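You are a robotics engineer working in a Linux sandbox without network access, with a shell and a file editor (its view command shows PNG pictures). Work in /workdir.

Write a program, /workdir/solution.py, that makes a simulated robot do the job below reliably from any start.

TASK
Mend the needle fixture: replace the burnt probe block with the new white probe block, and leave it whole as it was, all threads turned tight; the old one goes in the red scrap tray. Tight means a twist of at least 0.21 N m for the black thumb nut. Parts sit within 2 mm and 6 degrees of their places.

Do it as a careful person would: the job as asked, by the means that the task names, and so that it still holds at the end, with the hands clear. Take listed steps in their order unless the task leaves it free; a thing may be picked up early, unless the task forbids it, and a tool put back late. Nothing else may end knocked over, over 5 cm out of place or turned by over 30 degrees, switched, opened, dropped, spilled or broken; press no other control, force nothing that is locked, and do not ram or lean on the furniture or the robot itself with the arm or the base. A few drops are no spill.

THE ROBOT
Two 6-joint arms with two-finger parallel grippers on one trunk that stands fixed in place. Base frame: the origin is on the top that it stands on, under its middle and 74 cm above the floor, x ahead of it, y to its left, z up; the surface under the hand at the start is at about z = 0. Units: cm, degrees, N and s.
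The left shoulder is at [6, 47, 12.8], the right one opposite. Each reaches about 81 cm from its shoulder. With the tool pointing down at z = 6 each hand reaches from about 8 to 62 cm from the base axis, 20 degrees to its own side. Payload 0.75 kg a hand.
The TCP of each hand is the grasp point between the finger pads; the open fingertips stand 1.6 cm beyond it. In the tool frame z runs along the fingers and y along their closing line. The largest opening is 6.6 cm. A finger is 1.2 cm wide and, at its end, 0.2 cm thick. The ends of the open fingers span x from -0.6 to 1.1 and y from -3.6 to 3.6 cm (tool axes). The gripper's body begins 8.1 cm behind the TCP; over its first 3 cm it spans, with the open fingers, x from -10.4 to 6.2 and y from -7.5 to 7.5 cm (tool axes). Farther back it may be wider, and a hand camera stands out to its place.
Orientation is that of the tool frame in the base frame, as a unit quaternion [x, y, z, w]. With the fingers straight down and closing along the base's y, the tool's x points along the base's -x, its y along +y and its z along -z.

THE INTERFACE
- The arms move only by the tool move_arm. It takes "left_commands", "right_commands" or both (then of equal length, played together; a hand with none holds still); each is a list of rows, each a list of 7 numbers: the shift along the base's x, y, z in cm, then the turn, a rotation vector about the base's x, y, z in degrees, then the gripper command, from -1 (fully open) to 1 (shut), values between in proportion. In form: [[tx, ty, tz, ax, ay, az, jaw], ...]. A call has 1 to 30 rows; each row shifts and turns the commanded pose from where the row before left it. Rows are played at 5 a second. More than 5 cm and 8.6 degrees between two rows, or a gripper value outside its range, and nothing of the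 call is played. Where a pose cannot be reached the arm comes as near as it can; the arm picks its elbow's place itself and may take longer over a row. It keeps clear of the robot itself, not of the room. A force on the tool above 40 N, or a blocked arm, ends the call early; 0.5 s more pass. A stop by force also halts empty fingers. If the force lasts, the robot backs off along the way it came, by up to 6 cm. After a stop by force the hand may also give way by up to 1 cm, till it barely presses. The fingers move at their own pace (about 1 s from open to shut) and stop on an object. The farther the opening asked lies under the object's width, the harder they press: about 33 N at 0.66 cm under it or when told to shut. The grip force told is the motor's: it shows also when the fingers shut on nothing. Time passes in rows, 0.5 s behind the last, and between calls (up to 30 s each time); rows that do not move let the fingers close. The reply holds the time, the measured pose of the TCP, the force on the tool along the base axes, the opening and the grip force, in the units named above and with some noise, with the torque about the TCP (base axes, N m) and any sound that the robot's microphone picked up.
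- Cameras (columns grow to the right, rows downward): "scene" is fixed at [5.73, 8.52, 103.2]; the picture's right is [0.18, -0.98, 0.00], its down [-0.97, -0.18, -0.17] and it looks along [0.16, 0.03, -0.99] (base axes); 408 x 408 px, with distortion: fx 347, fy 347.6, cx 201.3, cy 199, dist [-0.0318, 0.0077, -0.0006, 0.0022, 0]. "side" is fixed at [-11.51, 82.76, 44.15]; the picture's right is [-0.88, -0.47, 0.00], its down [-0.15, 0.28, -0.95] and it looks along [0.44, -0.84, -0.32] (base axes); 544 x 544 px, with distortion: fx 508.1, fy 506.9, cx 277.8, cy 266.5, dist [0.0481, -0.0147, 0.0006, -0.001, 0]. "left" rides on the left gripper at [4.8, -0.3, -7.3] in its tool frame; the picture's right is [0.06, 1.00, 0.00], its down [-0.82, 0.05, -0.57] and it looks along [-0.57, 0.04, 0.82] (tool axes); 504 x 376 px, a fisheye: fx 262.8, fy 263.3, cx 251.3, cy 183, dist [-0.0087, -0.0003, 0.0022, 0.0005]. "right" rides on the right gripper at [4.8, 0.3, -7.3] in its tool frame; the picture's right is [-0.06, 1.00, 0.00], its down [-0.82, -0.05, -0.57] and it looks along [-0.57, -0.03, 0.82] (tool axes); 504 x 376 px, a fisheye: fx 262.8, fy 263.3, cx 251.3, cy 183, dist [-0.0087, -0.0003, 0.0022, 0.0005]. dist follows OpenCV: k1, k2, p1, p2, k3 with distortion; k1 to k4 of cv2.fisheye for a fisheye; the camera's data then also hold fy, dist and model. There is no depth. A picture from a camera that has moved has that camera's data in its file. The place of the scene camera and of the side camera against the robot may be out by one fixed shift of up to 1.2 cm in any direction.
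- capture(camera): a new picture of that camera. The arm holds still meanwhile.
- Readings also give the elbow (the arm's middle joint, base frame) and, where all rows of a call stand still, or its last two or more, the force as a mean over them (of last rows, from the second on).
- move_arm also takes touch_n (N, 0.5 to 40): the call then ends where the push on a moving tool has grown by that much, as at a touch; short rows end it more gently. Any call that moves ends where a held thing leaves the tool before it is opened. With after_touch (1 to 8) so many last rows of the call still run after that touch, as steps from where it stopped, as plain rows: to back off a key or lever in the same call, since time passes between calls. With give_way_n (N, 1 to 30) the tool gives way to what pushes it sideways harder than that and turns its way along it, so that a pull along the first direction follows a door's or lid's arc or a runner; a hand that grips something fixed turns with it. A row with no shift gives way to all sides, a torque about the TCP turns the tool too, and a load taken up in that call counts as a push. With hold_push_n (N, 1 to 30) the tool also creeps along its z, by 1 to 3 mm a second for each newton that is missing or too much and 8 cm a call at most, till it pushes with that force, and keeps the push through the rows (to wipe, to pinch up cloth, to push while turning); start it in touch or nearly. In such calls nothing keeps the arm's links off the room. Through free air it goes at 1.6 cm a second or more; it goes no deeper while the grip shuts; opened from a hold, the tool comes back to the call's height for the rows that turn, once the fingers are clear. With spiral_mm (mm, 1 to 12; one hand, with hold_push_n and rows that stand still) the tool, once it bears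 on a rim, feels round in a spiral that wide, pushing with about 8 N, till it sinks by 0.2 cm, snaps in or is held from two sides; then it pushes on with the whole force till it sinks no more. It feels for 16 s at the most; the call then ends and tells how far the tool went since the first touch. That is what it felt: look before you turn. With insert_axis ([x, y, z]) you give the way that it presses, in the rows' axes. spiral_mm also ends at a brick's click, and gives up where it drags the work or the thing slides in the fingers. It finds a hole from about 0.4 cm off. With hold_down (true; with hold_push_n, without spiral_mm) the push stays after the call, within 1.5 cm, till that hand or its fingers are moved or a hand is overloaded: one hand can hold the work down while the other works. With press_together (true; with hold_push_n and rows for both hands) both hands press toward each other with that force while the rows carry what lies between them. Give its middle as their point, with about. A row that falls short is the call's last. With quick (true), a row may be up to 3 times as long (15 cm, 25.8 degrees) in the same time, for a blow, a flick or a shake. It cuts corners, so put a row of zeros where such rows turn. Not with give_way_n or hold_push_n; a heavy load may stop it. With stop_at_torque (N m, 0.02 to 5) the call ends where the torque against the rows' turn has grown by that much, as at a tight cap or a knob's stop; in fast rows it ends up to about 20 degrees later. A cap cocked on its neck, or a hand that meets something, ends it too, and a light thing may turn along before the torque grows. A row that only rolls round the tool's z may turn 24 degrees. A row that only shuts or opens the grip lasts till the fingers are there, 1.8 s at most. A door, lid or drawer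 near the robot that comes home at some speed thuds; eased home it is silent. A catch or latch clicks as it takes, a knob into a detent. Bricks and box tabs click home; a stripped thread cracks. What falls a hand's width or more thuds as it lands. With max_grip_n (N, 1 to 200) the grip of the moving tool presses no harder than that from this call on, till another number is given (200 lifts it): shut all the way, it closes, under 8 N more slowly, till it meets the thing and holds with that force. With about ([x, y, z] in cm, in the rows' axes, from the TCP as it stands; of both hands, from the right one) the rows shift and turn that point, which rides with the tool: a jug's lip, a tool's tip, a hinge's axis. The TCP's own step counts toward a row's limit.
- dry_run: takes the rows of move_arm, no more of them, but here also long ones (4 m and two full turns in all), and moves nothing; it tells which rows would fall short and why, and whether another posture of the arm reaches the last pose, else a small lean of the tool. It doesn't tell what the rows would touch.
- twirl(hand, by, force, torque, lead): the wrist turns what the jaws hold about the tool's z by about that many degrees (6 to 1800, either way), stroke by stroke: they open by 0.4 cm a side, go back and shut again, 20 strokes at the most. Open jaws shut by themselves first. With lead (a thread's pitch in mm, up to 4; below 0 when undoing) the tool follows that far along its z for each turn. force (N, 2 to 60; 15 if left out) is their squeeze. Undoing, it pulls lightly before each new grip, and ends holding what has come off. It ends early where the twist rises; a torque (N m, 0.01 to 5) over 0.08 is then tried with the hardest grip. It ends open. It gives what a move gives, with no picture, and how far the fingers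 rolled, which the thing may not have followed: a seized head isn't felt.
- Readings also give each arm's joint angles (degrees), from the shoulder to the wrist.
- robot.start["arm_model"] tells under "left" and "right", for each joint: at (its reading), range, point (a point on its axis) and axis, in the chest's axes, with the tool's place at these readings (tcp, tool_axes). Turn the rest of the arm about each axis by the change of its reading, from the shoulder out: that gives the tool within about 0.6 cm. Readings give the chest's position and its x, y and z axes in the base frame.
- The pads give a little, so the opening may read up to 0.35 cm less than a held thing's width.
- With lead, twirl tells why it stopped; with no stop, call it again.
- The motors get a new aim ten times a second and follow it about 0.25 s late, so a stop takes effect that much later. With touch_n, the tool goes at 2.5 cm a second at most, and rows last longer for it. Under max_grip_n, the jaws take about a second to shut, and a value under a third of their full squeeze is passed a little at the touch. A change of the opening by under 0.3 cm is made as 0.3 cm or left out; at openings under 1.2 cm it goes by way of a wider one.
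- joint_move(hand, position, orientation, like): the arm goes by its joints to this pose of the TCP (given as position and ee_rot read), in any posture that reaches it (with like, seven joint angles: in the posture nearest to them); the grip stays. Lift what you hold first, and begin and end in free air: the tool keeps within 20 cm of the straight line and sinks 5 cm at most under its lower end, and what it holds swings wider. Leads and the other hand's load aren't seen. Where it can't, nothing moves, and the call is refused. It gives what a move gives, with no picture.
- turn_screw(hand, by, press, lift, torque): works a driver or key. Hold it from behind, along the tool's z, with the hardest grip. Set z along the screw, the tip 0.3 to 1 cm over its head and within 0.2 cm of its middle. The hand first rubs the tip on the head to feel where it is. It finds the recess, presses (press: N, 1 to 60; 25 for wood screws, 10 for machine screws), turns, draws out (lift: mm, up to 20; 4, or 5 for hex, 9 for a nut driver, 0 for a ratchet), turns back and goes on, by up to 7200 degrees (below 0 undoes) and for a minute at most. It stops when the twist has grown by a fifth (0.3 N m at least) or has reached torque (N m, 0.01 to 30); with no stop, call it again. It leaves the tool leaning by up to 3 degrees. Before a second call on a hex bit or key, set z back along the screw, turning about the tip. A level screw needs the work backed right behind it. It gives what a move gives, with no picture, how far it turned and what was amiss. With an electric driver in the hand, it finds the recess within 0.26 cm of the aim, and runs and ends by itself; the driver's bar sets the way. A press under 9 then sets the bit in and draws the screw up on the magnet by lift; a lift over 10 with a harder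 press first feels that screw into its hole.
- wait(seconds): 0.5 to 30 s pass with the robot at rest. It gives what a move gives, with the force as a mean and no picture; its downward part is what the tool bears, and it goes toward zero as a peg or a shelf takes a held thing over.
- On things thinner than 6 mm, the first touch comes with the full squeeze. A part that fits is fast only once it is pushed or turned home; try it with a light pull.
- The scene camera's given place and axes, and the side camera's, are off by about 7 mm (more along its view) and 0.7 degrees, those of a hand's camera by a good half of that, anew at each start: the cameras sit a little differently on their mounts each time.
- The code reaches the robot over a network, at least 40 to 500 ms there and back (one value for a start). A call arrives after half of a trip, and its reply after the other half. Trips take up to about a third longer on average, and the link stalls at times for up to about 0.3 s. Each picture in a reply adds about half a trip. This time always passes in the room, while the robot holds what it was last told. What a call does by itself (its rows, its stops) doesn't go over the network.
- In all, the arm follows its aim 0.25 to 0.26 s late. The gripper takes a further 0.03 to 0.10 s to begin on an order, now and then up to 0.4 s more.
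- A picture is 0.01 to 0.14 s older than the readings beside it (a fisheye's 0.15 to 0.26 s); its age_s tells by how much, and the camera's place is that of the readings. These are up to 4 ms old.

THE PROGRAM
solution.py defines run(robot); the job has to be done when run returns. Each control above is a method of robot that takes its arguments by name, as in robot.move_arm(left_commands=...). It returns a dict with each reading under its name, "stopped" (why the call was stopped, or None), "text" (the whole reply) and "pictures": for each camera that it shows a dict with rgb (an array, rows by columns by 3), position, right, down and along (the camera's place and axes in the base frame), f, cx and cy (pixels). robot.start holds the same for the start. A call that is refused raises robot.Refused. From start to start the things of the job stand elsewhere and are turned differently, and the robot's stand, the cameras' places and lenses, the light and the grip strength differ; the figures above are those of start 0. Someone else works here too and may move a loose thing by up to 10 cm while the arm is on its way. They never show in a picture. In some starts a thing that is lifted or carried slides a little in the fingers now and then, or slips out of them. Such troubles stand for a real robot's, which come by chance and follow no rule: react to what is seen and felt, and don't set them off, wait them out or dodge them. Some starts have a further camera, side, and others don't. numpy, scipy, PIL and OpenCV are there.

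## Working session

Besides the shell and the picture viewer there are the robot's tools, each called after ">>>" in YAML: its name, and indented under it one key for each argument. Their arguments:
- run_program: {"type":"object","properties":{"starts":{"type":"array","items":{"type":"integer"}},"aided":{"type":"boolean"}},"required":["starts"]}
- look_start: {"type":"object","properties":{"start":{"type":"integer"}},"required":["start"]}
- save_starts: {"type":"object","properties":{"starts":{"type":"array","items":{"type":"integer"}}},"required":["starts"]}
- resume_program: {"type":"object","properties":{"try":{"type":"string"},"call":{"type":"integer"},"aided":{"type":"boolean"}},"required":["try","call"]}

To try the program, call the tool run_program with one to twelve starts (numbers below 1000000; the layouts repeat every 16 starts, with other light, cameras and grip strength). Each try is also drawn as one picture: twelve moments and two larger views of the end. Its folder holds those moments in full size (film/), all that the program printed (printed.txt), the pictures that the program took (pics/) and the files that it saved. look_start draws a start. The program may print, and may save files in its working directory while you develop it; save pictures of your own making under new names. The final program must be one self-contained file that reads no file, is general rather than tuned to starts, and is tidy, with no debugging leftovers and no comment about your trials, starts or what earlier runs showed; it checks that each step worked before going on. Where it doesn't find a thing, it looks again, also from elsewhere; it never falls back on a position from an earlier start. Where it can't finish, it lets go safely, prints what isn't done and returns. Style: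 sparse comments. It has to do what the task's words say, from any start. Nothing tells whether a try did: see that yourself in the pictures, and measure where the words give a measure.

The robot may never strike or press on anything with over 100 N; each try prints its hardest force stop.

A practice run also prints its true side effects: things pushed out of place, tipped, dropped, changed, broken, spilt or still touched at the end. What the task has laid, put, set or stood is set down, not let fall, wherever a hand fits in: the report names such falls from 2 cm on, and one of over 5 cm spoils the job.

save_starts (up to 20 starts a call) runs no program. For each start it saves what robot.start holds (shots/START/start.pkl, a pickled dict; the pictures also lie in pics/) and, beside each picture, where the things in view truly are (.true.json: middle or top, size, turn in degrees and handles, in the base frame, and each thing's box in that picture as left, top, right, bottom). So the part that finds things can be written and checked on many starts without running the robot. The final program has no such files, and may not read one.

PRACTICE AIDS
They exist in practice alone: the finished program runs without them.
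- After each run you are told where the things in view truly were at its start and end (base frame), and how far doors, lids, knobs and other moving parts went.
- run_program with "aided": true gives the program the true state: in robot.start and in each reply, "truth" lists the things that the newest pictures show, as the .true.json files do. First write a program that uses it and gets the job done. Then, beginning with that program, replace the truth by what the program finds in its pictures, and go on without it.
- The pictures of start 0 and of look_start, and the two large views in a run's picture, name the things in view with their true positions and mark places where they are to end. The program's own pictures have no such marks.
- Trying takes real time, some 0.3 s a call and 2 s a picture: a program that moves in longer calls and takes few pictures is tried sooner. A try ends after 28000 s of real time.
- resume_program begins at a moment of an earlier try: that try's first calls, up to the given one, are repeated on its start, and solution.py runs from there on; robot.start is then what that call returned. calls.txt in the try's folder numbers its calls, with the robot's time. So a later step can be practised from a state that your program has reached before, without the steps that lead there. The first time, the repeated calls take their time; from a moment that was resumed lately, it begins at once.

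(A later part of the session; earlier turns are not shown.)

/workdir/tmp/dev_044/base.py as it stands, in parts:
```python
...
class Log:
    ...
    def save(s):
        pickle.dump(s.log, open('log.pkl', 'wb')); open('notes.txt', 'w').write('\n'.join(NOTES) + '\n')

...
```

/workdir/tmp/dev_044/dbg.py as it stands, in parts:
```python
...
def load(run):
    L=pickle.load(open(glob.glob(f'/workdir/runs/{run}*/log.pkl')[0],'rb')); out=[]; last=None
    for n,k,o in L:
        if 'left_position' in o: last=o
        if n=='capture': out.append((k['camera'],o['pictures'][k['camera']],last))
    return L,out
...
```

```bash
cd /workdir && python3 tmp/scan.py 044 && cat dev/kin.py dev/vis.py
```

```text
044_start192 fz (np.float64(20.2), 306) tighten a side (8.4, 4) find the  tilt (0, 433) {'nee': (0.6, 2), 'red': (0.0, 0)} [] []
044_start193 fz (np.float64(15.3), 411) tighten a side (9.8, 413) tighten a tilt (0, 474) {'nee': (0.3, 1), 'red': (0.0, 0)} [] []
044_start194 fz (np.float64(20.3), 101) undo a nu side (8.6, 26) find the  tilt (0, 447) {'nee': (0.2, 0), 'red': (0.0, 0)} [] []
044_start195 fz (np.float64(16.2), 348) tighten a side (9.6, 257) fit the w tilt (0, 479) {'nee': (0.1, 0), 'red': (0.0, 0)} [] []
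044_start196 fz (np.float64(18.0), 96) undo a nu side (8.2, 279) put the p tilt (0, 436) {'nee': (0.1, 0), 'red': (0.0, 0)} [] []
044_start197 fz (np.float64(18.5), 103) undo a nu side (8.6, 302) put the p tilt (0, 460) {'nee': (0.4, 2), 'red': (0.0, 0)} [] []
044_start198 fz (np.float64(19.4), 368) tighten a side (9.9, 4) find the  tilt (0, 500) {'nee': (0.4, 1), 'red': (0.0, 0)} [] []
044_start199 fz (np.float64(14.4), 317) tighten a side (10.3, 4) find the  tilt (0, 443) {'nee': (0.2, 1), 'red': (0.0, 0)} [] []
044_start200 fz (np.float64(21.5), 148) undo a nu side (12.0, 6) find the  tilt (0, 413) {'nee': (0.2, 0), 'red': (0.0, 0)} [] []
044_start201 fz (np.float64(21.3), 345) tighten a side (10.8, 4) find the  tilt (0, 478) {'nee': (0.1, 0), 'red': (0.0, 0)} [] ['the white block is not where it was']
044_start202 fz (np.float64(18.5), 172) undo a nu side (9.4, 447) tighten a tilt (0, 459) {'nee': (0.3, -1), 'red': (0.0, 0)} [] []
044_start203 fz (np.float64(18.2), 72) undo a nu side (10.4, 4) find the  tilt (0, 444) {'nee': (0.1, 0), 'red': (0.0, 0)} [] ['the white block is out of reach']
def pose_of(R, p):
    T = np.eye(4)
    T[:3, :3], T[:3, 3] = R, p
    return T


def inv(T):
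    return pose_of(T[:3, :3].T, -T[:3, :3].T @ T[:3, 3])


def rot(v):
    return cv2.Rodrigues(np.asarray(v, float))[0]


def rotvec(R):
    return Rot.from_matrix(R).as_rotvec()


def apply(T, P):
    return np.asarray(P, float) @ T[:3, :3].T + T[:3, 3]


def gap(A, B):
    return np.r_[A[:3, 3] - B[:3, 3], rotvec(A[:3, :3] @ B[:3, :3].T)]


def flat(x, y, z, yaw):
    return pose_of(rot([0, 0, yaw]), [x, y, z])


def downward(p, yaw):
    return pose_of(rot([0, 0, yaw]) @ np.diag([-1., 1, -1]), p)


def yaw_of(T):
    return np.arctan2(T[1, 0], T[0, 0])


def heading(T):
    return np.arctan2(-T[0, 1], T[1, 1])


def wrap(a):
    return (a + np.pi) % (2 * np.pi) - np.pi


def lean(T):
    return np.degrees(np.arcsin(min(1, np.hypot(*T[:2, 2]))))


def level(T):
    return flat(*T[:2, 3], 0, yaw_of(T))


def raised(T, by):
    return flat(0, 0, by, 0) @ T


def stepped(path):
    """The poses after the first, with more put in where they lie far apart."""
    poses = []
    for A, B in zip(path, path[1:]):
        d = gap(B, A)
        n = int(np.ceil(np.linalg.norm(d * [1, 1, 1.5, 19, 19, 19]) / 3.6 - 0.02))
        poses += [pose_of(B[:3, :3], B[:3, 3] - d[:3] * k / n) for k in range(n - 1, -1, -1)]
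    return poses


class Chain:
    """An arm's kinematics."""

    def __init__(self, start, hand):
        m = start['arm_model'][hand]
        keep = [i for i, a in enumerate(m['axis']) if np.any(a)]
        self.keep = keep
        chest = np.array(start['chest position'])
        self.at = np.radians(m['at'])[keep]
        self.range = np.radians(m['range'])[keep]
        self.point = np.array(m['point'])[keep] + chest
        self.axis = np.array(m['axis'])[keep]
        self.axis /= np.linalg.norm(self.axis, axis=1)[:, None]
        self.tool = pose_of(Rot.from_matrix(np.array(m['tool_axes']).T).as_matrix(), np.array(m['tcp']) + chest)

    def frames(self, q):
        T, pts, axes = np.eye(4), [], []
        for p, a, d in zip(self.point, self.axis, q - self.at):
            pts.append(apply(T, p))
            axes.append(T[:3, :3] @ a)
            R = rot(a * d)
            T = T @ pose_of(R, p - R @ p)
        return T @ self.tool, np.array(pts), np.array(axes)

    def forward(self, q):
        return self.frames(q)[0]

    def jacobian(self, q):
        T, pts, axes = self.frames(q)
        return T, np.vstack([np.cross(axes, T[:3, 3] - pts).T, axes.T])

    def solve(self, T, q):
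        q = np.array(q, float)
        for _ in range(40):
            F, J = self.jacobian(q)
            e = gap(T, F)
            if np.abs(e * [1, 1, 1, 30, 30, 30]).max() < 1e-3:
                break
            J, e = J * np.c_[[1, 1, 1, 30, 30, 30]], e * [1, 1, 1, 30, 30, 30]
            d = np.linalg.solve(J.T @ J + 0.05 * np.eye(6), J.T @ e)
            q += d * min(1, 0.4 / np.abs(d).max())
        return q
class View:
    """A picture with its lens."""

    def __init__(self, pic):
        self.rgb = np.asarray(pic['rgb'], np.float32)
        self.soft = cv2.GaussianBlur(self.rgb, (0, 0), 0.6)
        self.f = np.array([pic['f'], pic.get('fy', pic['f'])])
        self.c = np.array([pic['cx'], pic['cy']])
        self.k = np.r_[pic.get('dist', []), np.zeros(5)]
        self.fisheye = pic.get('model') == 'fisheye'
        axes = np.array([pic['right'], pic['down'], pic['along']]).T
        self.given = pose_of(Rot.from_matrix(axes).as_matrix(), pic['position'])
        self.size = np.array(self.rgb.shape[1::-1])

    def project(self, P):
        xy, z, k = P[..., :2], P[..., 2], self.k
        if self.fisheye:
            r = np.maximum(np.linalg.norm(xy, axis=-1), 1e-9)
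            a = np.arctan2(r, z)
            s = a * a
            uv = xy * (a * (1 + s * (k[0] + s * (k[1] + s * (k[2] + s * k[3])))) / r)[..., None]
        else:
            x, y = np.moveaxis(np.clip(xy / np.maximum(z, 1e-3)[..., None], -1.5, 1.5), -1, 0)
            s = x * x + y * y
            g = 1 + s * (k[0] + s * (k[1] + s * k[4]))
            uv = np.stack([x * g + 2 * k[2] * x * y + k[3] * (s + 2 * x * x),
                           y * g + 2 * k[3] * x * y + k[2] * (s + 2 * y * y)], -1)
        return uv * self.f + self.c

    def inside(self, uv, margin=3):
        ok = np.all((uv > margin) & (uv < self.size - 1 - margin), -1)
        if self.fisheye:
            ok &= np.linalg.norm(uv - self.c, axis=-1) < 1.0 * self.f[0]
        return ok

    def sample(self, uv, image=None):
        image = self.soft if image is None else image
        m = uv.reshape(-1, uv.shape[-2], 2).astype(np.float32)
        out = cv2.remap(image, m, None, cv2.INTER_CUBIC, borderMode=cv2.BORDER_REPLICATE)
        return out.reshape(uv.shape[:-1] + image.shape[2:])


# the way the colour changes on stepping onto a face; ANY takes every step
STEPS = np.array([[0, 0, 0], [-1, 2, -1], [1, 1, -2], [-1, 0, 1], [-1, -1, -1], [1, 1, 1], [2, -1, -1]], float)
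STEPS[1:] /= np.linalg.norm(STEPS[1:], axis=1)[:, None]
ANY, GREEN, YELLOW, BLUE, DARK, LIGHT, RED = range(7)
X, Y, Z = np.eye(3)


class Shape:
    """Points on the edges of a part, and the boxes that hide what lies behind it."""

    def __init__(self):
        self.rows, self.boxes = [], []

    def points(self, P, T, inward, face, kind, hidden=None, weight=1.0):
        """`face` must look at the camera and `hidden` away from it for the edge to count."""
        n = len(P)
        cols = [P, T, inward, face, np.zeros(3) if hidden is None else hidden, [kind], [weight]]
        self.rows.append(np.hstack([np.broadcast_to(c, (n, np.shape(c)[-1])) for c in cols]))

    def line(self, a, b, inward, face, kind, hidden=None, weight=1.0, pitch=0.3, trim=0.15):
        a, b = np.array(a, float), np.array(b, float)
        length = np.linalg.norm(b - a)
        s = np.linspace(trim, length - trim, max(2, int(round(length / pitch))))
        self.points(a + s[:, None] * (b - a) / length, (b - a) / length, inward, face, kind, hidden, weight)

    def frame(self, x, y, z, half_x, half_y, kind, hole=False, crease=None, **more):
        for n, t, h, w in ((X, Y, half_x, half_y), (Y, X, half_y, half_x)):
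            for s in (-1, 1):
                mid = np.array([x, y, z]) + s * h * n
                out = -s * n if hole else s * n
                ends = mid - w * t, mid + w * t
                if crease is None:
                    self.line(*ends, -out, Z, kind, **more)
                else:
                    self.line(*ends, -out, Z, kind, hidden=out, **more)
                    self.line(*ends, -out, out - 0.15 * Z, crease, **dict(more, weight=0.5))

    def belt(self, x, y, z, half_x, half_y, inward, kind, slant=0.0, **more):
        for n, t, h, w in ((X, Y, half_x, half_y), (Y, X, half_y, half_x)):
            for s in (-1, 1):
                mid = np.array([x, y, z]) + s * h * n
                self.line(mid - w * t, mid + w * t, inward, s * n - slant * Z, kind, **more)

    def uprights(self, x, y, z0, z1, half_x, half_y, kind, **more):
        for sx in (-1, 1):
            for sy in (-1, 1):
                ends = [[x + sx * half_x, y + sy * half_y, z] for z in (z0, z1)]
                self.line(*ends, -sy * Y, sx * X, kind, hidden=sy * Y, **more)
                self.line(*ends, -sx * X, sy * Y, kind, hidden=sx * X, **more)

    def ring(self, x, y, z, radius, kind, side=0, count=32, weight=1.0):
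        """A level circle: side 1 counts where the wall is seen, -1 where it isn't."""
        a = np.arange(count) * 2 * np.pi / count
        out = np.c_[np.cos(a), np.sin(a), 0 * a]
        self.points([x, y, z] + radius * out, np.cross(Z, out), Z if side > 0 else -out,
                    out if side > 0 else Z, kind, out if side < 0 else None, weight)

    def box(self, x, y, z0, z1, half_x, half_y):
        self.boxes.append((np.array([x - half_x, y - half_y, z0]), np.array([x + half_x, y + half_y, z1])))

    def table(self):
        return np.vstack(self.rows)


def shaded(P, eye, boxes, pad=-0.03):
    """Which points have one of the boxes between them and the eye."""
    out = np.zeros(len(P), bool)
    d = eye - P
    d = np.where(np.abs(d) < 1e-9, 1e-9, d)
    for lo, hi in boxes:
        a, b = (lo - pad - P) / d, (hi + pad - P) / d
        near, far = np.minimum(a, b).max(1), np.maximum(a, b).min(1)
        out |= (far > np.maximum(near, 0)) & (near < 1)
    return out


def seen_edges(view, shape, T, mask=None, others=()):
    """The edge points in sight with the part at T (camera frame): rows, pixels and inward normals."""
    E = shape.table()
    eye = inv(T)[:3, 3]
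    ray = eye - E[:, :3]
    ray /= np.linalg.norm(ray, axis=1)[:, None]
    front = (ray * E[:, 9:12]).sum(1)
    E = E[(front >= 0) & ((ray * E[:, 12:15]).sum(1) <= 0)]
    E = E[~shaded(E[:, :3], eye, shape.boxes)]
    for other, pose in others:
        E = E[~shaded(apply(inv(pose) @ T, E[:, :3]), inv(pose)[:3, 3], other.boxes, 0.12)]
    uv = view.project(apply(T, E[:, :3]))
    ok = view.inside(uv)
    if mask is not None:
        at = np.clip(np.round(uv).astype(int), 0, view.size - 1)
        ok &= mask[at[:, 1], at[:, 0]] == 0
    E, uv = E[ok], uv[ok]
    t = view.project(apply(T, E[:, :3] + 0.01 * E[:, 3:6])) - uv
    n = np.c_[-t[:, 1], t[:, 0]] / np.maximum(np.linalg.norm(t, axis=1), 1e-9)[:, None]
    side = ((view.project(apply(T, E[:, :3] + 0.01 * E[:, 6:9])) - uv) * n).sum(1)
    return E, uv, n * np.where(side < 0, -1, 1)[:, None]


def find_steps(view, E, uv, n, reach):
    """Offset along the normal and strength of the likeliest colour step at each edge point."""
    s = np.arange(-reach - 1, reach + 1.01, 0.5)
    t = np.c_[n[:, 1], -n[:, 0]]
    line = uv[:, None] + s[None, :, None] * n[:, None]
    profile = sum(view.sample(line + k * t[:, None]) for k in (-1.2, 0, 1.2)) / 3
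    slope, s = profile[:, 2:] - profile[:, :-2], s[1:-1]
    kind = E[:, 15].astype(int)
    size = np.linalg.norm(slope, axis=2)
    signed = np.einsum('nsc,nc->ns', slope, STEPS[kind])
    g = np.where(kind[:, None] == ANY, size, signed)
    peak = (g[:, 1:-1] >= g[:, :-2]) & (g[:, 1:-1] > g[:, 2:])
    score = peak * np.sqrt(np.maximum(g[:, 1:-1], 0)) * np.exp(-0.5 * (s[1:-1] / reach) ** 2)
    i, r = score.argmax(1) + 1, np.arange(len(E))
    strength = np.where(score.max(1) > 0, g[r, i], 0)
    j = np.clip(i[:, None] + np.arange(-2, 3), 1, len(s) - 2)
    j = j[r, size[r[:, None], j].argmax(1)]
    crest = (size[r, j] >= size[r, j - 1]) & (size[r, j] >= size[r, j + 1])
    a, b, c = (np.where(crest, size[r, j + k], g[r, i + k]) for k in (-1, 0, 1))
    part = np.clip(0.5 * (a - c) / np.minimum(a - 2 * b + c, -1e-6), -0.5, 0.5)
    return s[np.where(crest, j, i)] + 0.5 * part, strength


def nudge(d, pivot):
    R = rot(d[3:])
    return pose_of(R, d[:3] + pivot - R @ pivot)


def edge_slopes(view, T, P, n, pivot):
    """How far the points move along their normals as the part shifts and turns about the pivot."""
    Q = apply(T, P)
    uv = view.project(Q)
    g = np.stack([((view.project(Q + 1e-3 * a) - uv) * n).sum(1) for a in T[:3, :3].T], 1) / 1e-3
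    return np.c_[g, np.cross(P - pivot, g)]


def fit(view, shape, T0, sigma, mask=None, others=(), reaches=(8, 5, 3, 2, 2), pivot=(0, 0, 0), start=None):
    """Pose of a part in the camera frame, from its edges; sigma says how far it may lie from T0."""
    pivot, prior = np.array(pivot, float), np.diag(1 / np.square(sigma))
    T = T0 if start is None else start
    share, count, H = 0, 0, prior
    for reach in reaches:
        E, uv, n = seen_edges(view, shape, T, mask, others)
        if len(E) < 8:
            return Fit(T, 0, 0, prior)
        offset, strength = find_steps(view, E, uv, n, reach)
        goal = uv + offset[:, None] * n
        trust = E[:, 16] * np.clip((strength - 2) / 6, 0, 1)
        for scale in np.maximum(0.5, reach * np.array([0.6, 0.4, 0.25, 0.2])):
            miss = ((goal - view.project(apply(T, E[:, :3]))) * n).sum(1)
            w = trust / (1 + (miss / scale) ** 2) ** 2 / (2 * scale) ** 2
            J = edge_slopes(view, T, E[:, :3], n, pivot)
            D = inv(T0) @ T
            off = np.r_[apply(D, pivot) - pivot, rotvec(D[:3, :3])]
            H = J.T @ (w[:, None] * J) + prior
            T = T @ nudge(np.linalg.solve(H, J.T @ (w * miss) - prior @ off), pivot)
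        good = (np.abs(miss) < 1) & (strength > 3)
        share, count = E[good, 16].sum() / E[:, 16].sum(), int(good.sum())
    return Fit(T, share, count, H)


class Fit:
    def __init__(self, pose, share, count, info):
        self.pose, self.share, self.count = pose, share, count
        self.spread = np.sqrt(np.diag(np.linalg.inv(info)))


def best_shifts(view, shape, T, mask=None, others=(), reach=30, keep=3):
    """Poses like T, moved across the view to where the part's edges meet colour steps."""
    E, uv, n = seen_edges(view, shape, T, mask, others)
    if len(E) < 8:
        return [T]
    blur = cv2.GaussianBlur(view.rgb, (0, 0), 2.0)
    gx, gy = (cv2.Sobel(blur, cv2.CV_32F, *d) / 8 for d in ((1, 0), (0, 1)))
    E, uv, n = (a[::max(1, len(E) // 200)] for a in (E, uv, n))
    Q = apply(T, E[:, :3])
    depth = np.median(np.linalg.norm(Q, axis=1))
    steps = np.arange(-reach, reach + 1, 2.0) * depth / view.f[0]
    shifts = np.stack(np.meshgrid(steps, steps, [0], indexing='ij'), -1).reshape(-1, 3) @ T[:3, :3].T
    at = view.project(Q[None] + shifts[:, None])
    slope = view.sample(at, gx) * n[:, :1] + view.sample(at, gy) * n[:, 1:]
    kind = E[:, 15].astype(int)
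    g = np.where(kind == ANY, 0.3 * np.linalg.norm(slope, axis=2), (slope * STEPS[kind]).sum(2))
    score = (np.tanh(g / 4) * view.inside(at)).sum(1).reshape(len(steps), -1).astype(np.float32)
    tops = np.flatnonzero(score == cv2.dilate(score, np.ones((5, 5))))
    tops = tops[np.argsort(-score.ravel()[tops])][:keep]
    return [pose_of(T[:3, :3], T[:3, 3] + shifts[i]) for i in tops]


def locate(view, shape, T0, sigma, mask=None, others=(), reach=30, pivot=(0, 0, 0)):
    starts = best_shifts(view, shape, T0, mask, others, reach)
    fits = [fit(view, shape, T0, sigma, mask, others, pivot=pivot, start=s) for s in starts + [T0]]
    return max(fits, key=lambda f: f.count * f.share)
```

```bash
cd /workdir && cat dev/parts.py dev/find.py; cat runs/044_start203/notes.txt | head -60
```

```text
# the ends of three edges of a finger, in the tool frame with the jaws shut
FINGER = np.array([[0.598, -0.007, 1.662], [-0.305, -0.006, 1.614], [-0.162, 0.011, 1.510],
                   [-2.433, 0.643, -4.751], [0.879, 0.247, 1.585], [1.778, 2.191, -2.902]])
STUD_X, STUD_TOP = 8.8, 7.0
BASE_TOP, POCKET_FLOOR = 3.0, 1.8
PLATE_HEIGHT, BLOCK_HEIGHT, NUT_HEIGHT, NUT_RADIUS, BORE = 2.6, 2.7, 1.5, 1.46, 0.425
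NUT_SEAT = BASE_TOP + PLATE_HEIGHT


def finger_shape(width):
    s = Shape()
    for k in (-1, 1):
        W = (FINGER + [0, width / 2, 0]) * [1, k, 1]
        s.line(W[0], W[1], k * Y, np.zeros(3), DARK, pitch=0.08, trim=0.12)
        s.line(W[2], W[3], k * Y, np.zeros(3), DARK, pitch=0.15)
        s.line(W[4], W[5], -X, np.zeros(3), DARK, pitch=0.12)
    return s


def finger_mask(view, T, width):
    mask = np.zeros(view.rgb.shape[:2], np.uint8)
    root = [[-3.3, 0.9, -7], [-1, 8, -7], [2.5, 9, -5], [2.3, 2.4, -3.4]]
    outline = np.vstack([FINGER[[0, 1, 3]], root, FINGER[[5, 4]]])
    for k in (-1, 1):
        pts = (outline + [0, width / 2, 0]) * [1, k, 1]
        P = np.vstack([np.linspace(a, b, 12) for a, b in zip(pts, np.roll(pts, -1, 0))])
        cv2.fillPoly(mask, [np.round(view.project(apply(T, P))).astype(np.int32)], 1)
    return cv2.dilate(mask, np.ones((7, 7), np.uint8))


def add_plate(s, z, bores=(-1, 1)):
    top, under = z + PLATE_HEIGHT, z + 1.7
    s.frame(0, 0, top, 10, 2.7, GREEN, crease=ANY)
    s.uprights(0, 0, z, top, 10, 2.7, GREEN)
    for x in (-5, 0, 5):
        s.frame(x, 0, top, 1.54, 0.99, LIGHT, hole=True)
    for k in bores:
        s.ring(k * STUD_X, 0, top, BORE, DARK, count=16)
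    for k in (-1, 1):
        s.line([k * 10, -2.7, z], [k * 10, 2.7, z], Z, k * X, GREEN)
        s.line([-7.6, k * 2.7, under], [7.6, k * 2.7, under], Z, k * Y, GREEN)
        for j in (-1, 1):
            s.line([j * 7.6, k * 2.7, z], [j * 10, k * 2.7, z], Z, k * Y, GREEN)
        s.box(k * STUD_X, 0, z, top, 1.2, 2.7)
    s.box(0, 0, under, top, 10, 2.7)
    return s


def nut_shape():
    s = Shape()
    s.ring(0, 0, NUT_HEIGHT, NUT_RADIUS, DARK, -1, count=48)
    s.ring(0, 0, 0.54, NUT_RADIUS, DARK, 1, count=48)
    s.ring(0, 0, NUT_HEIGHT, BORE, DARK, count=20)
    s.box(0, 0, 0.55, NUT_HEIGHT, 1.0, 1.0)
    return s


def block_shape():
    s = Shape()
    s.frame(0, 0, BLOCK_HEIGHT, 1.8, 1.3, ANY, crease=ANY, pitch=0.15)
    s.uprights(0, 0, 0, BLOCK_HEIGHT, 1.8, 1.3, ANY, pitch=0.2)
    s.belt(0, 0, 0, 1.8, 1.3, Z, ANY, pitch=0.15)
    s.box(0, 0, 0, BLOCK_HEIGHT, 1.8, 1.3)
    s.box(0, 0, BLOCK_HEIGHT, 4.1, 1.4, 0.75)
    return s


def tray_shape():
    s = Shape()
    for n, t, h, w in ((X, Y, 6.5, 5), (Y, X, 5, 6.5)):
        for out in (-n, n):
            rim, foot, wall = h * out + 2.8 * Z, (h - 0.2) * out, out - 0.07 * Z
            s.line(rim - w * t, rim + w * t, -out, Z, RED, hidden=wall, trim=1)
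            s.line(foot - w * t, foot + w * t, Z, wall, RED, trim=1.2)
    return s


def fixture_shape(plate, loose=False):
    """The fixture with or without its plate; a loose plate only hides things."""
    s = Shape()
    s.frame(0, 0, BASE_TOP, 11, 5.2, ANY)
    s.belt(0, 0, POCKET_FLOOR, 11, 5.2, -Z, BLUE, 0.1)
    s.belt(0, 0, 0, 11, 5.2, Z, BLUE, 0.1, weight=0.3)
    s.frame(0, -4.18, BASE_TOP, 4.57, 0.53, YELLOW)
    s.box(0, 0, 0, BASE_TOP, 11, 5.2)
    for k in (-1, 1):
        for j in (-1, 1):
            s.ring(k * 9.98, j * 4.29, 3.28, 0.12, DARK, count=8)
        if plate:
            s.box(k * STUD_X, 0, NUT_SEAT + 0.3, 8.0, 1.3, 1.3)
        else:
            s.frame(k * 5, 0, 4.49, 1.8, 1.3, YELLOW if k > 0 else BLUE, crease=ANY)
            s.box(k * 5, 0, BASE_TOP, 4.49, 1.8, 1.3)
            s.box(k * 5, 0, 4.5, 5.9, 1.3, 0.75)
            s.box(k * STUD_X, 0, BASE_TOP, STUD_TOP, 0.3, 0.3)
    if not plate:
        s.box(0, 0, BASE_TOP, 4.5, 1.8, 1.3)
        s.box(0, 0, 4.5, 5.9, 1.3, 0.75)
    elif loose:
        s.box(0, 0, BASE_TOP, NUT_SEAT, 10.15, 2.85)
    else:
        add_plate(s, BASE_TOP, ())
    return s
CELL = 0.25


def colours(view, uv):
    """Log colour against the table's."""
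    log = np.log(view.soft + 12)
    grey = (np.ptp(log, axis=2) < 0.4) & (log[..., 1] > 4.2)
    return view.sample(uv, log) - np.median(log[grey] if grey.any() else log[0], axis=0)


def chart(view, eye, centre, half, z, mask=None):
    """The plane at height z seen from above: its colours, where it is in sight, and its points."""
    steps = np.arange(-half, half + CELL / 2, CELL)
    P = np.stack(np.meshgrid(centre[0] + steps, centre[1] + steps, [z], indexing='xy'), -1)[:, :, 0]
    Q = apply(inv(eye), P)
    uv = view.project(Q)
    seen = view.inside(uv, 1) & (Q[..., 2] > 1)
    if mask is not None:
        seen &= view.sample(uv, mask) == 0
    return colours(view, uv), seen, P


def ramp(x, low, high):
    return np.clip((x - low) / (high - low), 0, 1)


def green(c):
    return ramp(np.minimum(c[..., 1] - c[..., 0], c[..., 1] - c[..., 2]), 0.03, 0.1)


def red(c):
    return ramp(c[..., 0] - c[..., 1], 0.5, 0.9)


def yellow(c):
    return ramp(c[..., :2].min(-1) - c[..., 2], 0.4, 0.9)


def blue(c):
    return ramp(c[..., 2] - c[..., 0], 0.4, 0.9)


def cream(c):
    return ramp(c[..., :2].min(-1) - c[..., 2], 0.03, 0.2) * ramp(c[..., 1], -0.7, -0.4) * (1 - red(c))


def dark(c):
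    return ramp(-c[..., 1], 0.2, 0.6) * (1 - red(c))


def brown(c):
    return ramp(c[..., 0] - c[..., 2], 0.15, 0.45) * ramp(-c[..., 1], -0.2, 0.1) * (1 - red(c))


def black(c):
    return ramp(-c.max(-1), 0.2, 0.7)


def unlike_table(c):
    return np.maximum(ramp(np.abs(c.mean(-1) + 0.08), 0.25, 0.6), ramp(np.ptp(c, axis=-1), 0.1, 0.25))


def stencil(boxes, yaw, reach):
    """Mean over the first box, less the ones that follow; a box is x, y and its half sizes."""
    steps = np.arange(-round(reach / CELL), round(reach / CELL) + 1) * CELL
    P = np.stack(np.meshgrid(steps, steps), -1) @ rot([0, 0, yaw])[:2, :2]
    inside = [np.all(np.abs(P - b[:2]) <= b[2:], -1) for b in np.array(boxes, float)]
    k = (inside[0] & ~np.any(inside[1:], 0)).astype(np.float32)
    return k / k.sum()


def search(view, eye, pattern, centre, radius, mask=None, keep=3):
    """Likely poses of a thing on the table, best first, each with its score."""
    height, reach, yaws, terms = pattern
    c, seen, P = chart(view, eye, centre, radius + reach, height, mask)
    maps = [np.where(seen, tint(c), 0.2).astype(np.float32) for gain, tint, _ in terms]
    scores = np.array([sum(gain * cv2.filter2D(m, -1, stencil(boxes, yaw, reach))
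                           for m, (gain, _, boxes) in zip(maps, terms)) for yaw in yaws])
    best = scores.max(0).astype(np.float32)
    best[np.linalg.norm(P[..., :2] - centre[:2], axis=-1) > radius] = -1
    tops = np.argwhere((best == cv2.dilate(best, np.ones((15, 15)))) & (best > 0.25))
    tops = sorted(map(tuple, tops), key=lambda i: -best[i])[:keep]
    return [(flat(*P[i][:2], 0, yaws[scores[(slice(None),) + i].argmax()]), best[i]) for i in tops]


class BareTable:
    """Where a picture shows the bare table top."""

    def __init__(self, view, eye):
        c, seen, P = chart(view, eye, (25, 0), 50, 0)
        c = cv2.GaussianBlur(c, (0, 0), 1.5)
        slope = np.hypot(*(np.abs(np.gradient(c, CELL, axis=a)).max(-1) for a in (0, 1)))
        plain = seen & (slope < 0.13) & (np.abs(c.mean(-1) + 0.15) < 0.4) & (np.ptp(c, axis=-1) < 0.15)
        disc = cv2.getStructuringElement(cv2.MORPH_ELLIPSE, (11, 11))
        labels = cv2.connectedComponents(cv2.morphologyEx(plain.astype(np.uint8), cv2.MORPH_OPEN, disc))[1]
        self.bare = (labels > 0) & (np.bincount(labels.ravel())[labels] * CELL ** 2 > 300)
        self.corner = P[0, 0, :2]

    def at(self, points):
        i = np.clip(np.round((points[..., :2] - self.corner) / CELL).astype(int), 0, len(self.bare) - 1)
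        return self.bare[i[..., 1], i[..., 0]]

    def block(self, p, radius):
        rows, columns = np.indices(self.bare.shape) * CELL
        self.bare &= np.hypot(self.corner[0] + columns - p[0], self.corner[1] + rows - p[1]) > radius

    def around(self, p, radius):
        a = turns(360, 10)
        return self.at(p[:2] + radius * np.c_[np.cos(a), np.sin(a)]).mean()


def turns(span, step):
    return np.radians(np.arange(0, span, step))


# a pattern is its height, its reach, the turns to try, and terms of gain, tint and stencil
WINDOWS = [(x, 0, 1.6, 1.1) for x in (-5, 0, 5)]
PLATE_TERMS = [(1, green, [(0, 0, 10, 2.7)] + WINDOWS), (-0.5, green, [(0, 0, 12, 4.7), (0, 0, 10.3, 3)])]
SHUT_PATTERN = 5.3, 13, turns(360, 4), PLATE_TERMS + [(0.5, yellow, [(0, -4.8, 5, 2)])]
OPEN_PATTERN = 4.0, 9, turns(360, 6), [(0.5, blue, [(-5, 0, 1.8, 1.3)]), (0.5, yellow, [(5, 0, 1.8, 1.3)]),
                                       (0.8, yellow, [(0, -4.2, 4.6, 1.2)])]
PLATE_PATTERN = 2.6, 13, turns(180, 4), PLATE_TERMS
TRAY_PATTERN = 2.4, 10.5, turns(180, 6), [(1, red, [(0, 0, 6.5, 5)]), (-0.5, red, [(0, 0, 8, 6.5), (0, 0, 6.5, 5)])]
AROUND = [(0, 0, 4.5, 4.5), (0, 0, 3, 3)]
WHITE_PATTERN = 2.7, 5, [0], [(1, cream, [(0, 0, 1.3, 1.3)]), (-1, cream, AROUND), (-0.4, unlike_table, AROUND)]
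BURNT_PATTERN = 2.4, 5, [0], [(0.7, dark, [(0, 0, 1.4, 1.4)]), (0.6, brown, [(0, 0, 2, 2)]),
                              (-0.5, unlike_table, AROUND)]
SCRAP_PATTERN = 2.8, 3, [0], [(1, dark, [(0, 0, 1.3, 1.3)])]
NUT_PATTERN = 1.4, 4, [0], [(1, black, [(0, 0, 1.1, 1.1)]), (-0.7, unlike_table, [(0, 0, 3, 3), (0, 0, 2, 2)])]
[0 0] ===== find the fixture and the tray
[0 0] calibrate 193 0.99
[1 3] calibrate 192 0.99
[5 14] learn [ 0.53 -0.1   0.02  0.41  2.07  0.01]
[5 14] see 505 0.85 [  32.46   23.02    0.02 -117.79    0.04] [0.05 0.02 0.03]
[7 17] learn [-0.11 -0.07  0.08 -0.05  0.05 -0.04]
[7 17] see 411 0.83 [  32.61   23.05   -0.03 -118.15    0.04] [0.04 0.02 0.03]
[10 25] learn [ 0.83  0.01  0.12 -0.04  3.11  0.03]
[10 25] see 577 0.89 [  33.12   22.33    0.02 -115.96    0.11] [0.01 0.01 0.02]
[12 29] learn [-0.24 -0.18 -0.09  0.08 -0.06 -0.24]
[12 29] see 400 0.93 [  33.24   22.54    0.04 -117.19    0.03] [0.01 0.02 0.02]
[12 29] survey [  32.97   22.79    0.   -117.97    0.  ] [ 30.97   1.79   0.   168.     0.  ] [23. -8.  0.  0.  0.] [-1.28  0.04  0.  ]
MARK 1 call 12
[12 29] ===== find the white block
MARK 2 call 12
[12 29] ===== undo a nut
[15 36] learn [-0.24  0.28 -0.06  0.36  0.05  0.23]
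[15 36] see 347 0.93 [  33.21   22.67    0.06 -118.97    0.23] [0.01 0.01 0.02]
[17 38] learn [-0.14 -0.01 -0.04  0.45  0.01 -0.11]
[17 38] see 320 0.86 [  33.22   22.71    0.07 -118.84    0.34] [0.01 0.01 0.02]
[18 38] learn [-0.11 -0.01 -0.06  0.38 -0.04 -0.08]
[18 38] see 331 0.89 [  33.2    22.72    0.09 -118.91    0.3 ] [0.01 0.01 0.02]
[18 38] seated 65 0.96 [-0.    0.01 -0.   -0.   -0.    0.  ]
[20 42] centre [-0.11 -0.02 -0.04  0.1  -0.06 -0.1 ] [0.12 0.72 0.31 0.12 0.16 0.14]
[21 47] turned False [-3.1  1.6  2.2] -0.05 2.88 158.49
[24 52] learn [-0.01 -0.06 -0.02  0.37 -0.06 -0.  ]
[24 52] see 153 1.00 [  33.2    22.73    0.06 -118.89    0.31] [0.01 0.01 0.02]
[24 52] seated 63 0.93 [0.   0.01 0.11 0.   0.   0.  ]
[26 55] centre [ 0.01  0.01  0.02 -0.09 -0.3   0.18] [0.13 0.79 0.27 0.12 0.09 0.14]
[27 59] turned False [-2.6  0.1  2.8] 0.00 2.88 158.97
[30 65] learn [-0.01 -0.05 -0.02  0.31 -0.07 -0.  ]
[30 65] see 154 1.00 [  33.26   22.69    0.06 -118.64    0.27] [0.01 0.01 0.02]
[30 65] seated 63 0.93 [0.01 0.   0.22 0.   0.   0.  ]
[32 68] centre [ 0.15 -0.07  0.19 -0.16 -0.18 -0.07] [0.12 0.85 0.3  0.12 0.12 0.14]
[33 72] turned False [ 2.  -0.9  0.5] -0.03 2.80 159.09
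[36 77] learn [-0.01 -0.04 -0.03  0.24 -0.08 -0.  ]
[36 77] see 153 1.00 [  33.2    22.71    0.06 -118.66    0.23] [0.01 0.01 0.02]
[36 77] seated 60 0.88 [ 0.01 -0.01  0.3   0.    0.    0.  ]
[38 80] centre [-0.09 -0.03  0.   -0.13 -0.08 -0.39] [0.12 0.92 0.29 0.12 0.12 0.1 ]
[39 84] turned False [-1.4  0.1  2.8] -0.06 2.88 158.43
[42 89] learn [-0.01 -0.04  0.01  0.26 -0.08 -0.  ]
[42 89] see 156 1.00 [  33.25   22.75    0.03 -118.52    0.24] [0.01 0.01 0.02]
[42 89] seated 65 0.96 [ 0.02 -0.02  0.44  0.    0.    0.  ]
[44 92] centre [ 0.09 -0.04 -0.02  0.02  0.02 -0.06] [0.12 0.89 0.32 0.12 0.13 0.09]
[45 97] turned False [ 1.1 -1.6  0.4] -0.02 2.84 158.93
[48 102] learn [-0.02 -0.02 -0.01  0.11 -0.09  0.  ]
[48 102] see 153 1.00 [  33.21   22.76    0.03 -118.58    0.13] [0.01 0.01 0.02]
[48 102] seated 65 0.96 [ 0.02 -0.01  0.53  0.    0.    0.  ]
[50 105] centre [-0.04 -0.05 -0.04 -0.09 -0.09 -0.06] [0.13 0.9  0.3  0.12 0.1  0.09]
[51 109] turned False [-3.6  2.   1. ] -0.01 2.84 159.06
[54 115] learn [-0.02 -0.02 -0.    0.09 -0.11  0.  ]
[54 115] see 156 1.00 [  33.22   22.77    0.02 -118.6     0.13] [0.01 0.01 0.02]
[54 115] seated 65 0.96 [ 0.02 -0.01  0.64  0.    0.   -0.  ]
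[56 118] centre [-0.04 -0.06 -0.05 -0.08 -0.1  -0.05] [0.13 0.94 0.28 0.12 0.09 0.09]
[57 122] turned False [ 1.8 -0.6 -0.1] 0.05 2.88 159.17
[60 128] learn [-0.02 -0.03 -0.    0.15 -0.11  0.  ]
[60 128] see 157 1.00 [  33.24   22.72    0.03 -118.59    0.17] [0.01 0.01 0.02]
[60 128] seated 66 0.97 [ 0.05 -0.03  0.74  0.    0.    0.  ]
[62 130] centre [ 0.1  -0.    0.16 -0.07 -0.11  0.05] [0.12 0.96 0.29 0.13 0.09 0.09]
[63 135] turned False [ 1.  -0.6  0.5] -0.02 2.80 159.13
```

```bash
cd /workdir && ls runs/044_start193 runs/044_start193/film; ls runs/044_start193/pics | wc -l; ls runs/044_start193/pics | head -8; cat start0/pics/000_scene.true.json 2>/dev/null | head -50; ls shots/0/pics; python3 - <<'E'
import json
d=json.load(open('/workdir/shots/0/pics/000_scene.true.json')) if __import__('os').path.exists('/workdir/shots/0/pics/000_scene.true.json') else None
print(json.dumps(d)[:3000])
E
```

```text
runs/044_start193:
calls.txt
film
film.png
log.pkl
mark_1.pkl
mark_10.pkl
mark_2.pkl
mark_3.pkl
mark_4.pkl
mark_5.pkl
mark_6.pkl
mark_7.pkl
mark_8.pkl
mark_9.pkl
notes.txt
pics
printed.txt
solution.py

runs/044_start193/film:
00_0s.png
01_36s.png
02_72s.png
03_97s.png
04_139s.png
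05_198s.png
06_275s.png
07_382s.png
08_531s.png
09_626s.png
10_733s.png
11_816s.png
242
000_left.json
000_left.png
000_right.json
000_right.png
000_scene.json
000_scene.png
000_side.json
000_side.png
000_left.json
000_left.png
000_left.true.json
000_right.json
000_right.png
000_right.true.json
000_scene.json
000_scene.png
000_scene.true.json
000_side.json
000_side.png
000_side.true.json
{"time_s": 0.0, "things": [{"name": "needle fixture", "centre": [28.0, 20.5, 3.5], "size": [22.0, 11.1, 7.0], "yaw": -90.0, "tilt": 0, "foot_top_z": [0.0, 7.0], "box": [134, 149, 213, 197]}, {"name": "blue probe block", "centre": [27.7, 25.5, 3.9], "size": [3.6, 2.6, 4.1], "yaw": -90.0, "tilt": 0, "foot_top_z": [1.8, 5.9], "box": [150, 165, 161, 172]}, {"name": "white probe block", "centre": [20.7, 0.4, 2.1], "size": [3.6, 2.6, 4.1], "yaw": -17.0, "tilt": 0, "foot_top_z": [0.0, 4.1], "box": [229, 201, 243, 216]}, {"name": "yellow probe block", "centre": [27.7, 15.5, 3.9], "size": [3.6, 2.6, 4.1], "yaw": -90.0, "tilt": 0, "foot_top_z": [1.8, 5.9], "box": [184, 170, 195, 178]}, {"name": "green guide plate", "centre": [27.7, 20.5, 4.3], "size": [20.0, 5.4, 2.6], "yaw": -90.0, "tilt": 0, "foot_top_z": [3.0, 5.6], "box": [137, 156, 208, 187]}, {"name": "black thumb nut", "centre": [27.7, 29.3, 6.4], "size": [3.0, 3.0, 1.6], "yaw": -90.0, "tilt": 0, "foot_top_z": [5.6, 7.2], "box": [137, 159, 148, 170]}, {"name": "black thumb nut", "centre": [27.7, 11.7, 6.4], "size": [3.0, 3.0, 1.6], "yaw": -90.0, "tilt": 0, "foot_top_z": [5.6, 7.2], "box": [197, 170, 208, 181]}, {"name": "burnt probe block", "centre": [27.7, 20.5, 3.9], "size": [3.6, 2.6, 4.1], "yaw": -90.0, "tilt": 0, "foot_top_z": [1.8, 5.9], "box": [167, 167, 179, 175]}, {"name": "red scrap tray", "top": [21.9, -22.4, 0.4], "size": [12.0,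 9.0], "yaw": -136.0}, {"name": "fixture leaflet", "centre": [51.0, 3.0, 13.3], "size": [42.0, 19.3, 26.5], "yaw": -94.0, "tilt": 0, "foot_top_z": [0.0, 26.5], "box": [170, 29, 347, 153]}, {"name": "red scrap tray", "centre": [21.9, -22.4, 1.4], "size": [13.0, 10.0, 2.8], "yaw": -136.0, "tilt": 0, "foot_top_z": [0.0, 2.8], "box": [287, 193, 340, 245]}, {"name": "needle bin", "centre": [58.5, 57.0, 3.0], "size": [15.0, 11.0, 6.0], "yaw": -90.0, "tilt": 0, "foot_top_z": [0.0, 6.0], "box": [63, 34, 106, 82]}]}
```

View /workdir/runs/044_start193/film.png

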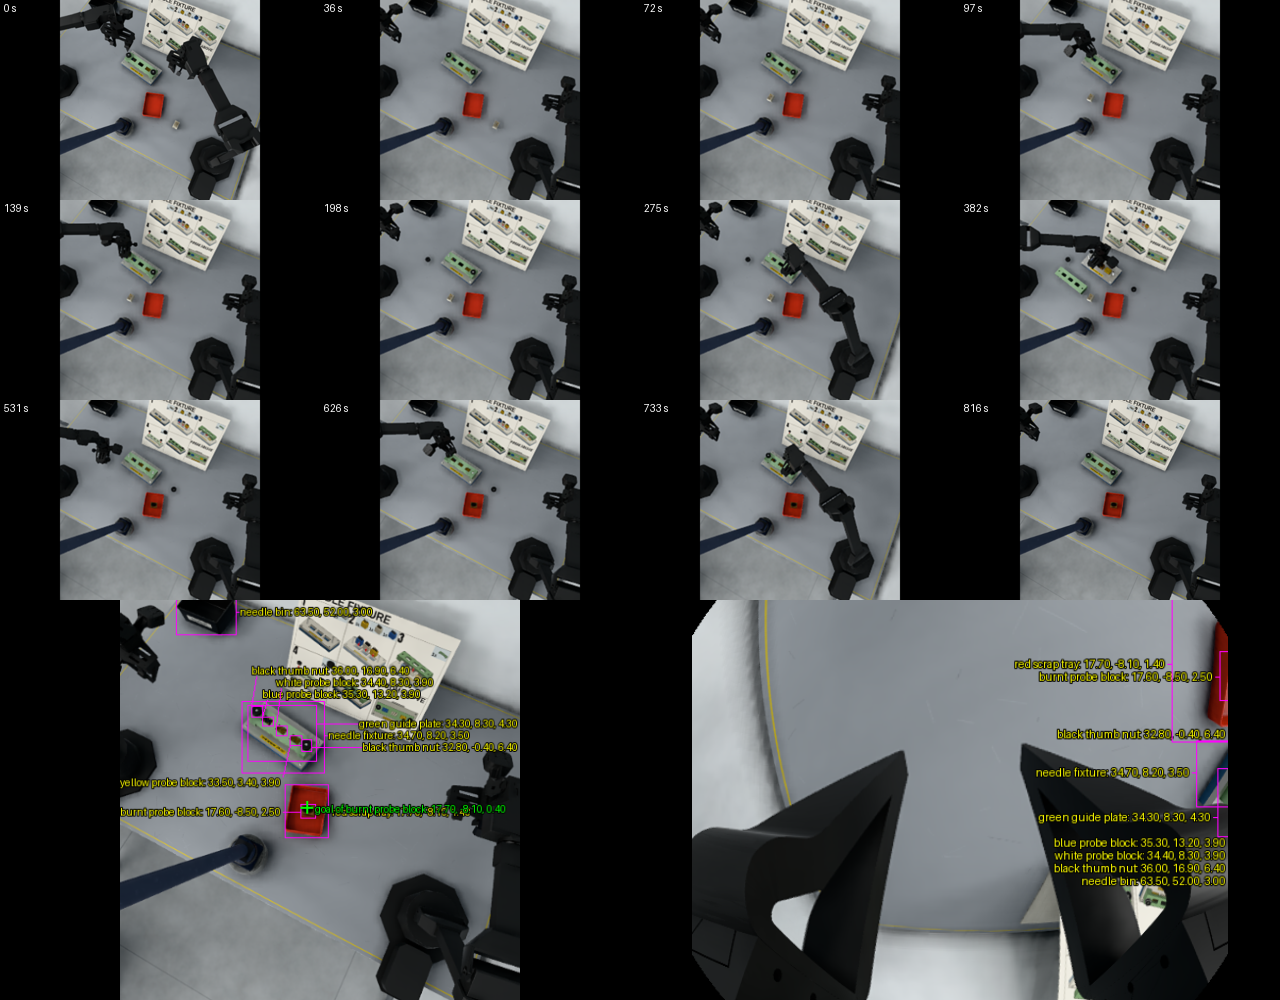

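```bash
cd /workdir && for r in 193 196; do grep -n "small white\|=====\|seated" runs/044_start$r/notes.txt | grep -A14 "fit the white" | head -20; done; ls runs/044_start193/pics | grep png | tr '\n' ' '
```

```text
193:[225 406] ===== fit the white block
194:[228 411] small white block 112 0.98 [16.01  4.81 -0.01 -0.66  0.23]
195:[231 415] small white block 115 1.00 [16.    4.79 -0.01 -0.54  0.58]
196:[235 420] small white block 107 0.96 [16.05  4.77 -0.08 -0.53  0.45]
221:[256 448] seated 97 0.85 [ 0.08 -0.    0.01 -0.39  0.46 -0.11]
223:[256 448] ===== put the plate back
258:[308 520] seated 202 0.90 [ 0.04 -0.06 -0.06 -0.04 -0.2  -0.04]
260:[308 520] ===== tighten a nut
278:[332 559] seated 66 0.97 [-0.    0.01  0.62  0.   -0.    0.  ]
284:[339 572] seated 65 0.96 [-0.   -0.    0.51  0.   -0.    0.  ]
290:[347 586] seated 63 0.93 [-0.02  0.01  0.4   0.   -0.    0.  ]
296:[355 600] seated 64 0.94 [-0.    0.01  0.31  0.   -0.    0.  ]
302:[362 613] seated 62 0.91 [-0.   -0.    0.18  0.   -0.    0.  ]
308:[370 630] seated 61 0.90 [-0.01  0.    0.08  0.   -0.    0.  ]
317:[380 649] seated 62 0.91 [ 0.01  0.01  0.03  0.   -0.   -0.  ]
193:[227 393] ===== fit the white block
194:[230 398] small white block 113 0.99 [ 13.02   8.15  -0.09 140.46   0.2 ]
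195:[233 401] small white block 105 0.95 [ 13.     8.09  -0.02 140.19   0.32]
196:[235 403] small white block 109 0.97 [ 13.     8.09  -0.03 139.96   1.45]
220:[256 428] seated 109 0.93 [ 0.07 -0.02 -0.01  0.27 -1.15 -0.18]
222:[256 428] ===== put the plate back
245:[290 474] seated 211 0.92 [ 0.1   0.03 -0.03 -0.14 -0.05 -0.03]
247:[290 474] ===== tighten a nut
265:[312 509] seated 66 0.97 [-0.04  0.03  0.64  0.   -0.    0.  ]
271:[320 523] seated 67 0.99 [-0.04  0.03  0.53 -0.   -0.01  0.  ]
277:[327 536] seated 66 0.97 [-0.04  0.03  0.41  0.   -0.    0.  ]
283:[334 548] seated 64 0.94 [-0.02  0.02  0.32 -0.   -0.    0.  ]
289:[341 561] seated 60 0.88 [-0.02  0.03  0.2  -0.   -0.    0.  ]
295:[349 579] seated 61 0.90 [-0.    0.03  0.12  0.   -0.    0.  ]
304:[359 601] seated 64 0.94 [ 0.    0.02  0.    0.   -0.    0.  ]
000_left.png 000_right.png 000_scene.png 000_side.png 004_scene.png 007_right.png 009_right.png 013_left.png 016_left.png 021_right.png 026_right.png 028_right.png 032_right.png 035_right.png 046_right.png 052_left.png 054_left.png 055_left.png 063_left.png 071_left.png 079_left.png 087_left.png 094_left.png 102_left.png 109_left.png 116_left.png 118_left.png 127_left.png 132_right.png 134_right.png 135_right.png 142_right.png 149_right.png 157_right.png 167_right.png 173_right.png 180_right.png 187_right.png 195_right.png 197_right.png 206_right.png 210_left.png 212_left.png 215_left.png 225_left.png 227_left.png 236_left.png 239_left.png 241_left.png 243_left.png 250_left.png 252_left.png 254_left.png 265_left.png 268_left.png 271_left.png 275_left.png 278_left.png 281_left.png 283_left.png 286_left.png 290_left.png 297_left.png 301_left.png 304_left.png 308_left.png 311_left.png 313_left.png 316_left.png 320_left.png 326_left.png 331_left.png 335_left.png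 340_left.png 346_left.png 352_left.png 355_left.png 358_left.png 361_left.png 364_left.png 366_left.png 370_left.png 373_left.png 377_left.png 382_left.png 385_left.png 390_left.png 393_left.png 399_left.png 402_left.png 406_left.png 409_left.png 414_left.png 418_left.png 425_left.png 428_left.png 432_right.png 435_right.png 437_right.png 440_right.png 442_right.png 446_right.png 450_right.png 454_right.png 458_right.png 462_right.png 465_right.png 470_right.png 473_right.png 477_right.png 480_right.png 485_right.png 488_right.png 494_right.png 497_right.png 502_right.png 505_right.png 511_right.png 514_right.png 521_right.png 524_right.png 
```

```bash
cd /workdir && python3 - <<'E'
from PIL import Image
import glob,os,re
def nth(run,k):
    fs=sorted(glob.glob(f'runs/{run}/pics/*.png'))
    return fs
# calls.txt numbering -> pictures near the white block steps
for run in ('044_start193','044_start196'):
    print([l.strip()[:40] for l in open(f'runs/{run}/calls.txt')][270:274])
a=[f'runs/044_start193/pics/{n}_left.png' for n in ('275','278','283','304')]
ims=[Image.open(f) for f in a]
W,H=ims[0].size
out=Image.new('RGB',(2*W*5//4,2*H*5//4))
for i,im in enumerate(ims):
    out.paste(im.resize((W*5//4,H*5//4),Image.LANCZOS),((i%2)*W*5//4,(i//2)*H*5//4))
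out.save('tmp/sym.png')
im=Image.open('runs/044_start193/pics/000_side.png').resize((1088,1088),Image.LANCZOS); im.save('tmp/side.png')
E
```

```text
['271 467.6 s capture', '272 470.0 s move_arm', '273 471.3 s move_arm', '274 471.5 s capture']
['271 449.1 s move_arm', '272 449.3 s capture', '273 451.6 s move_arm', '274 452.9 s move_arm']
```

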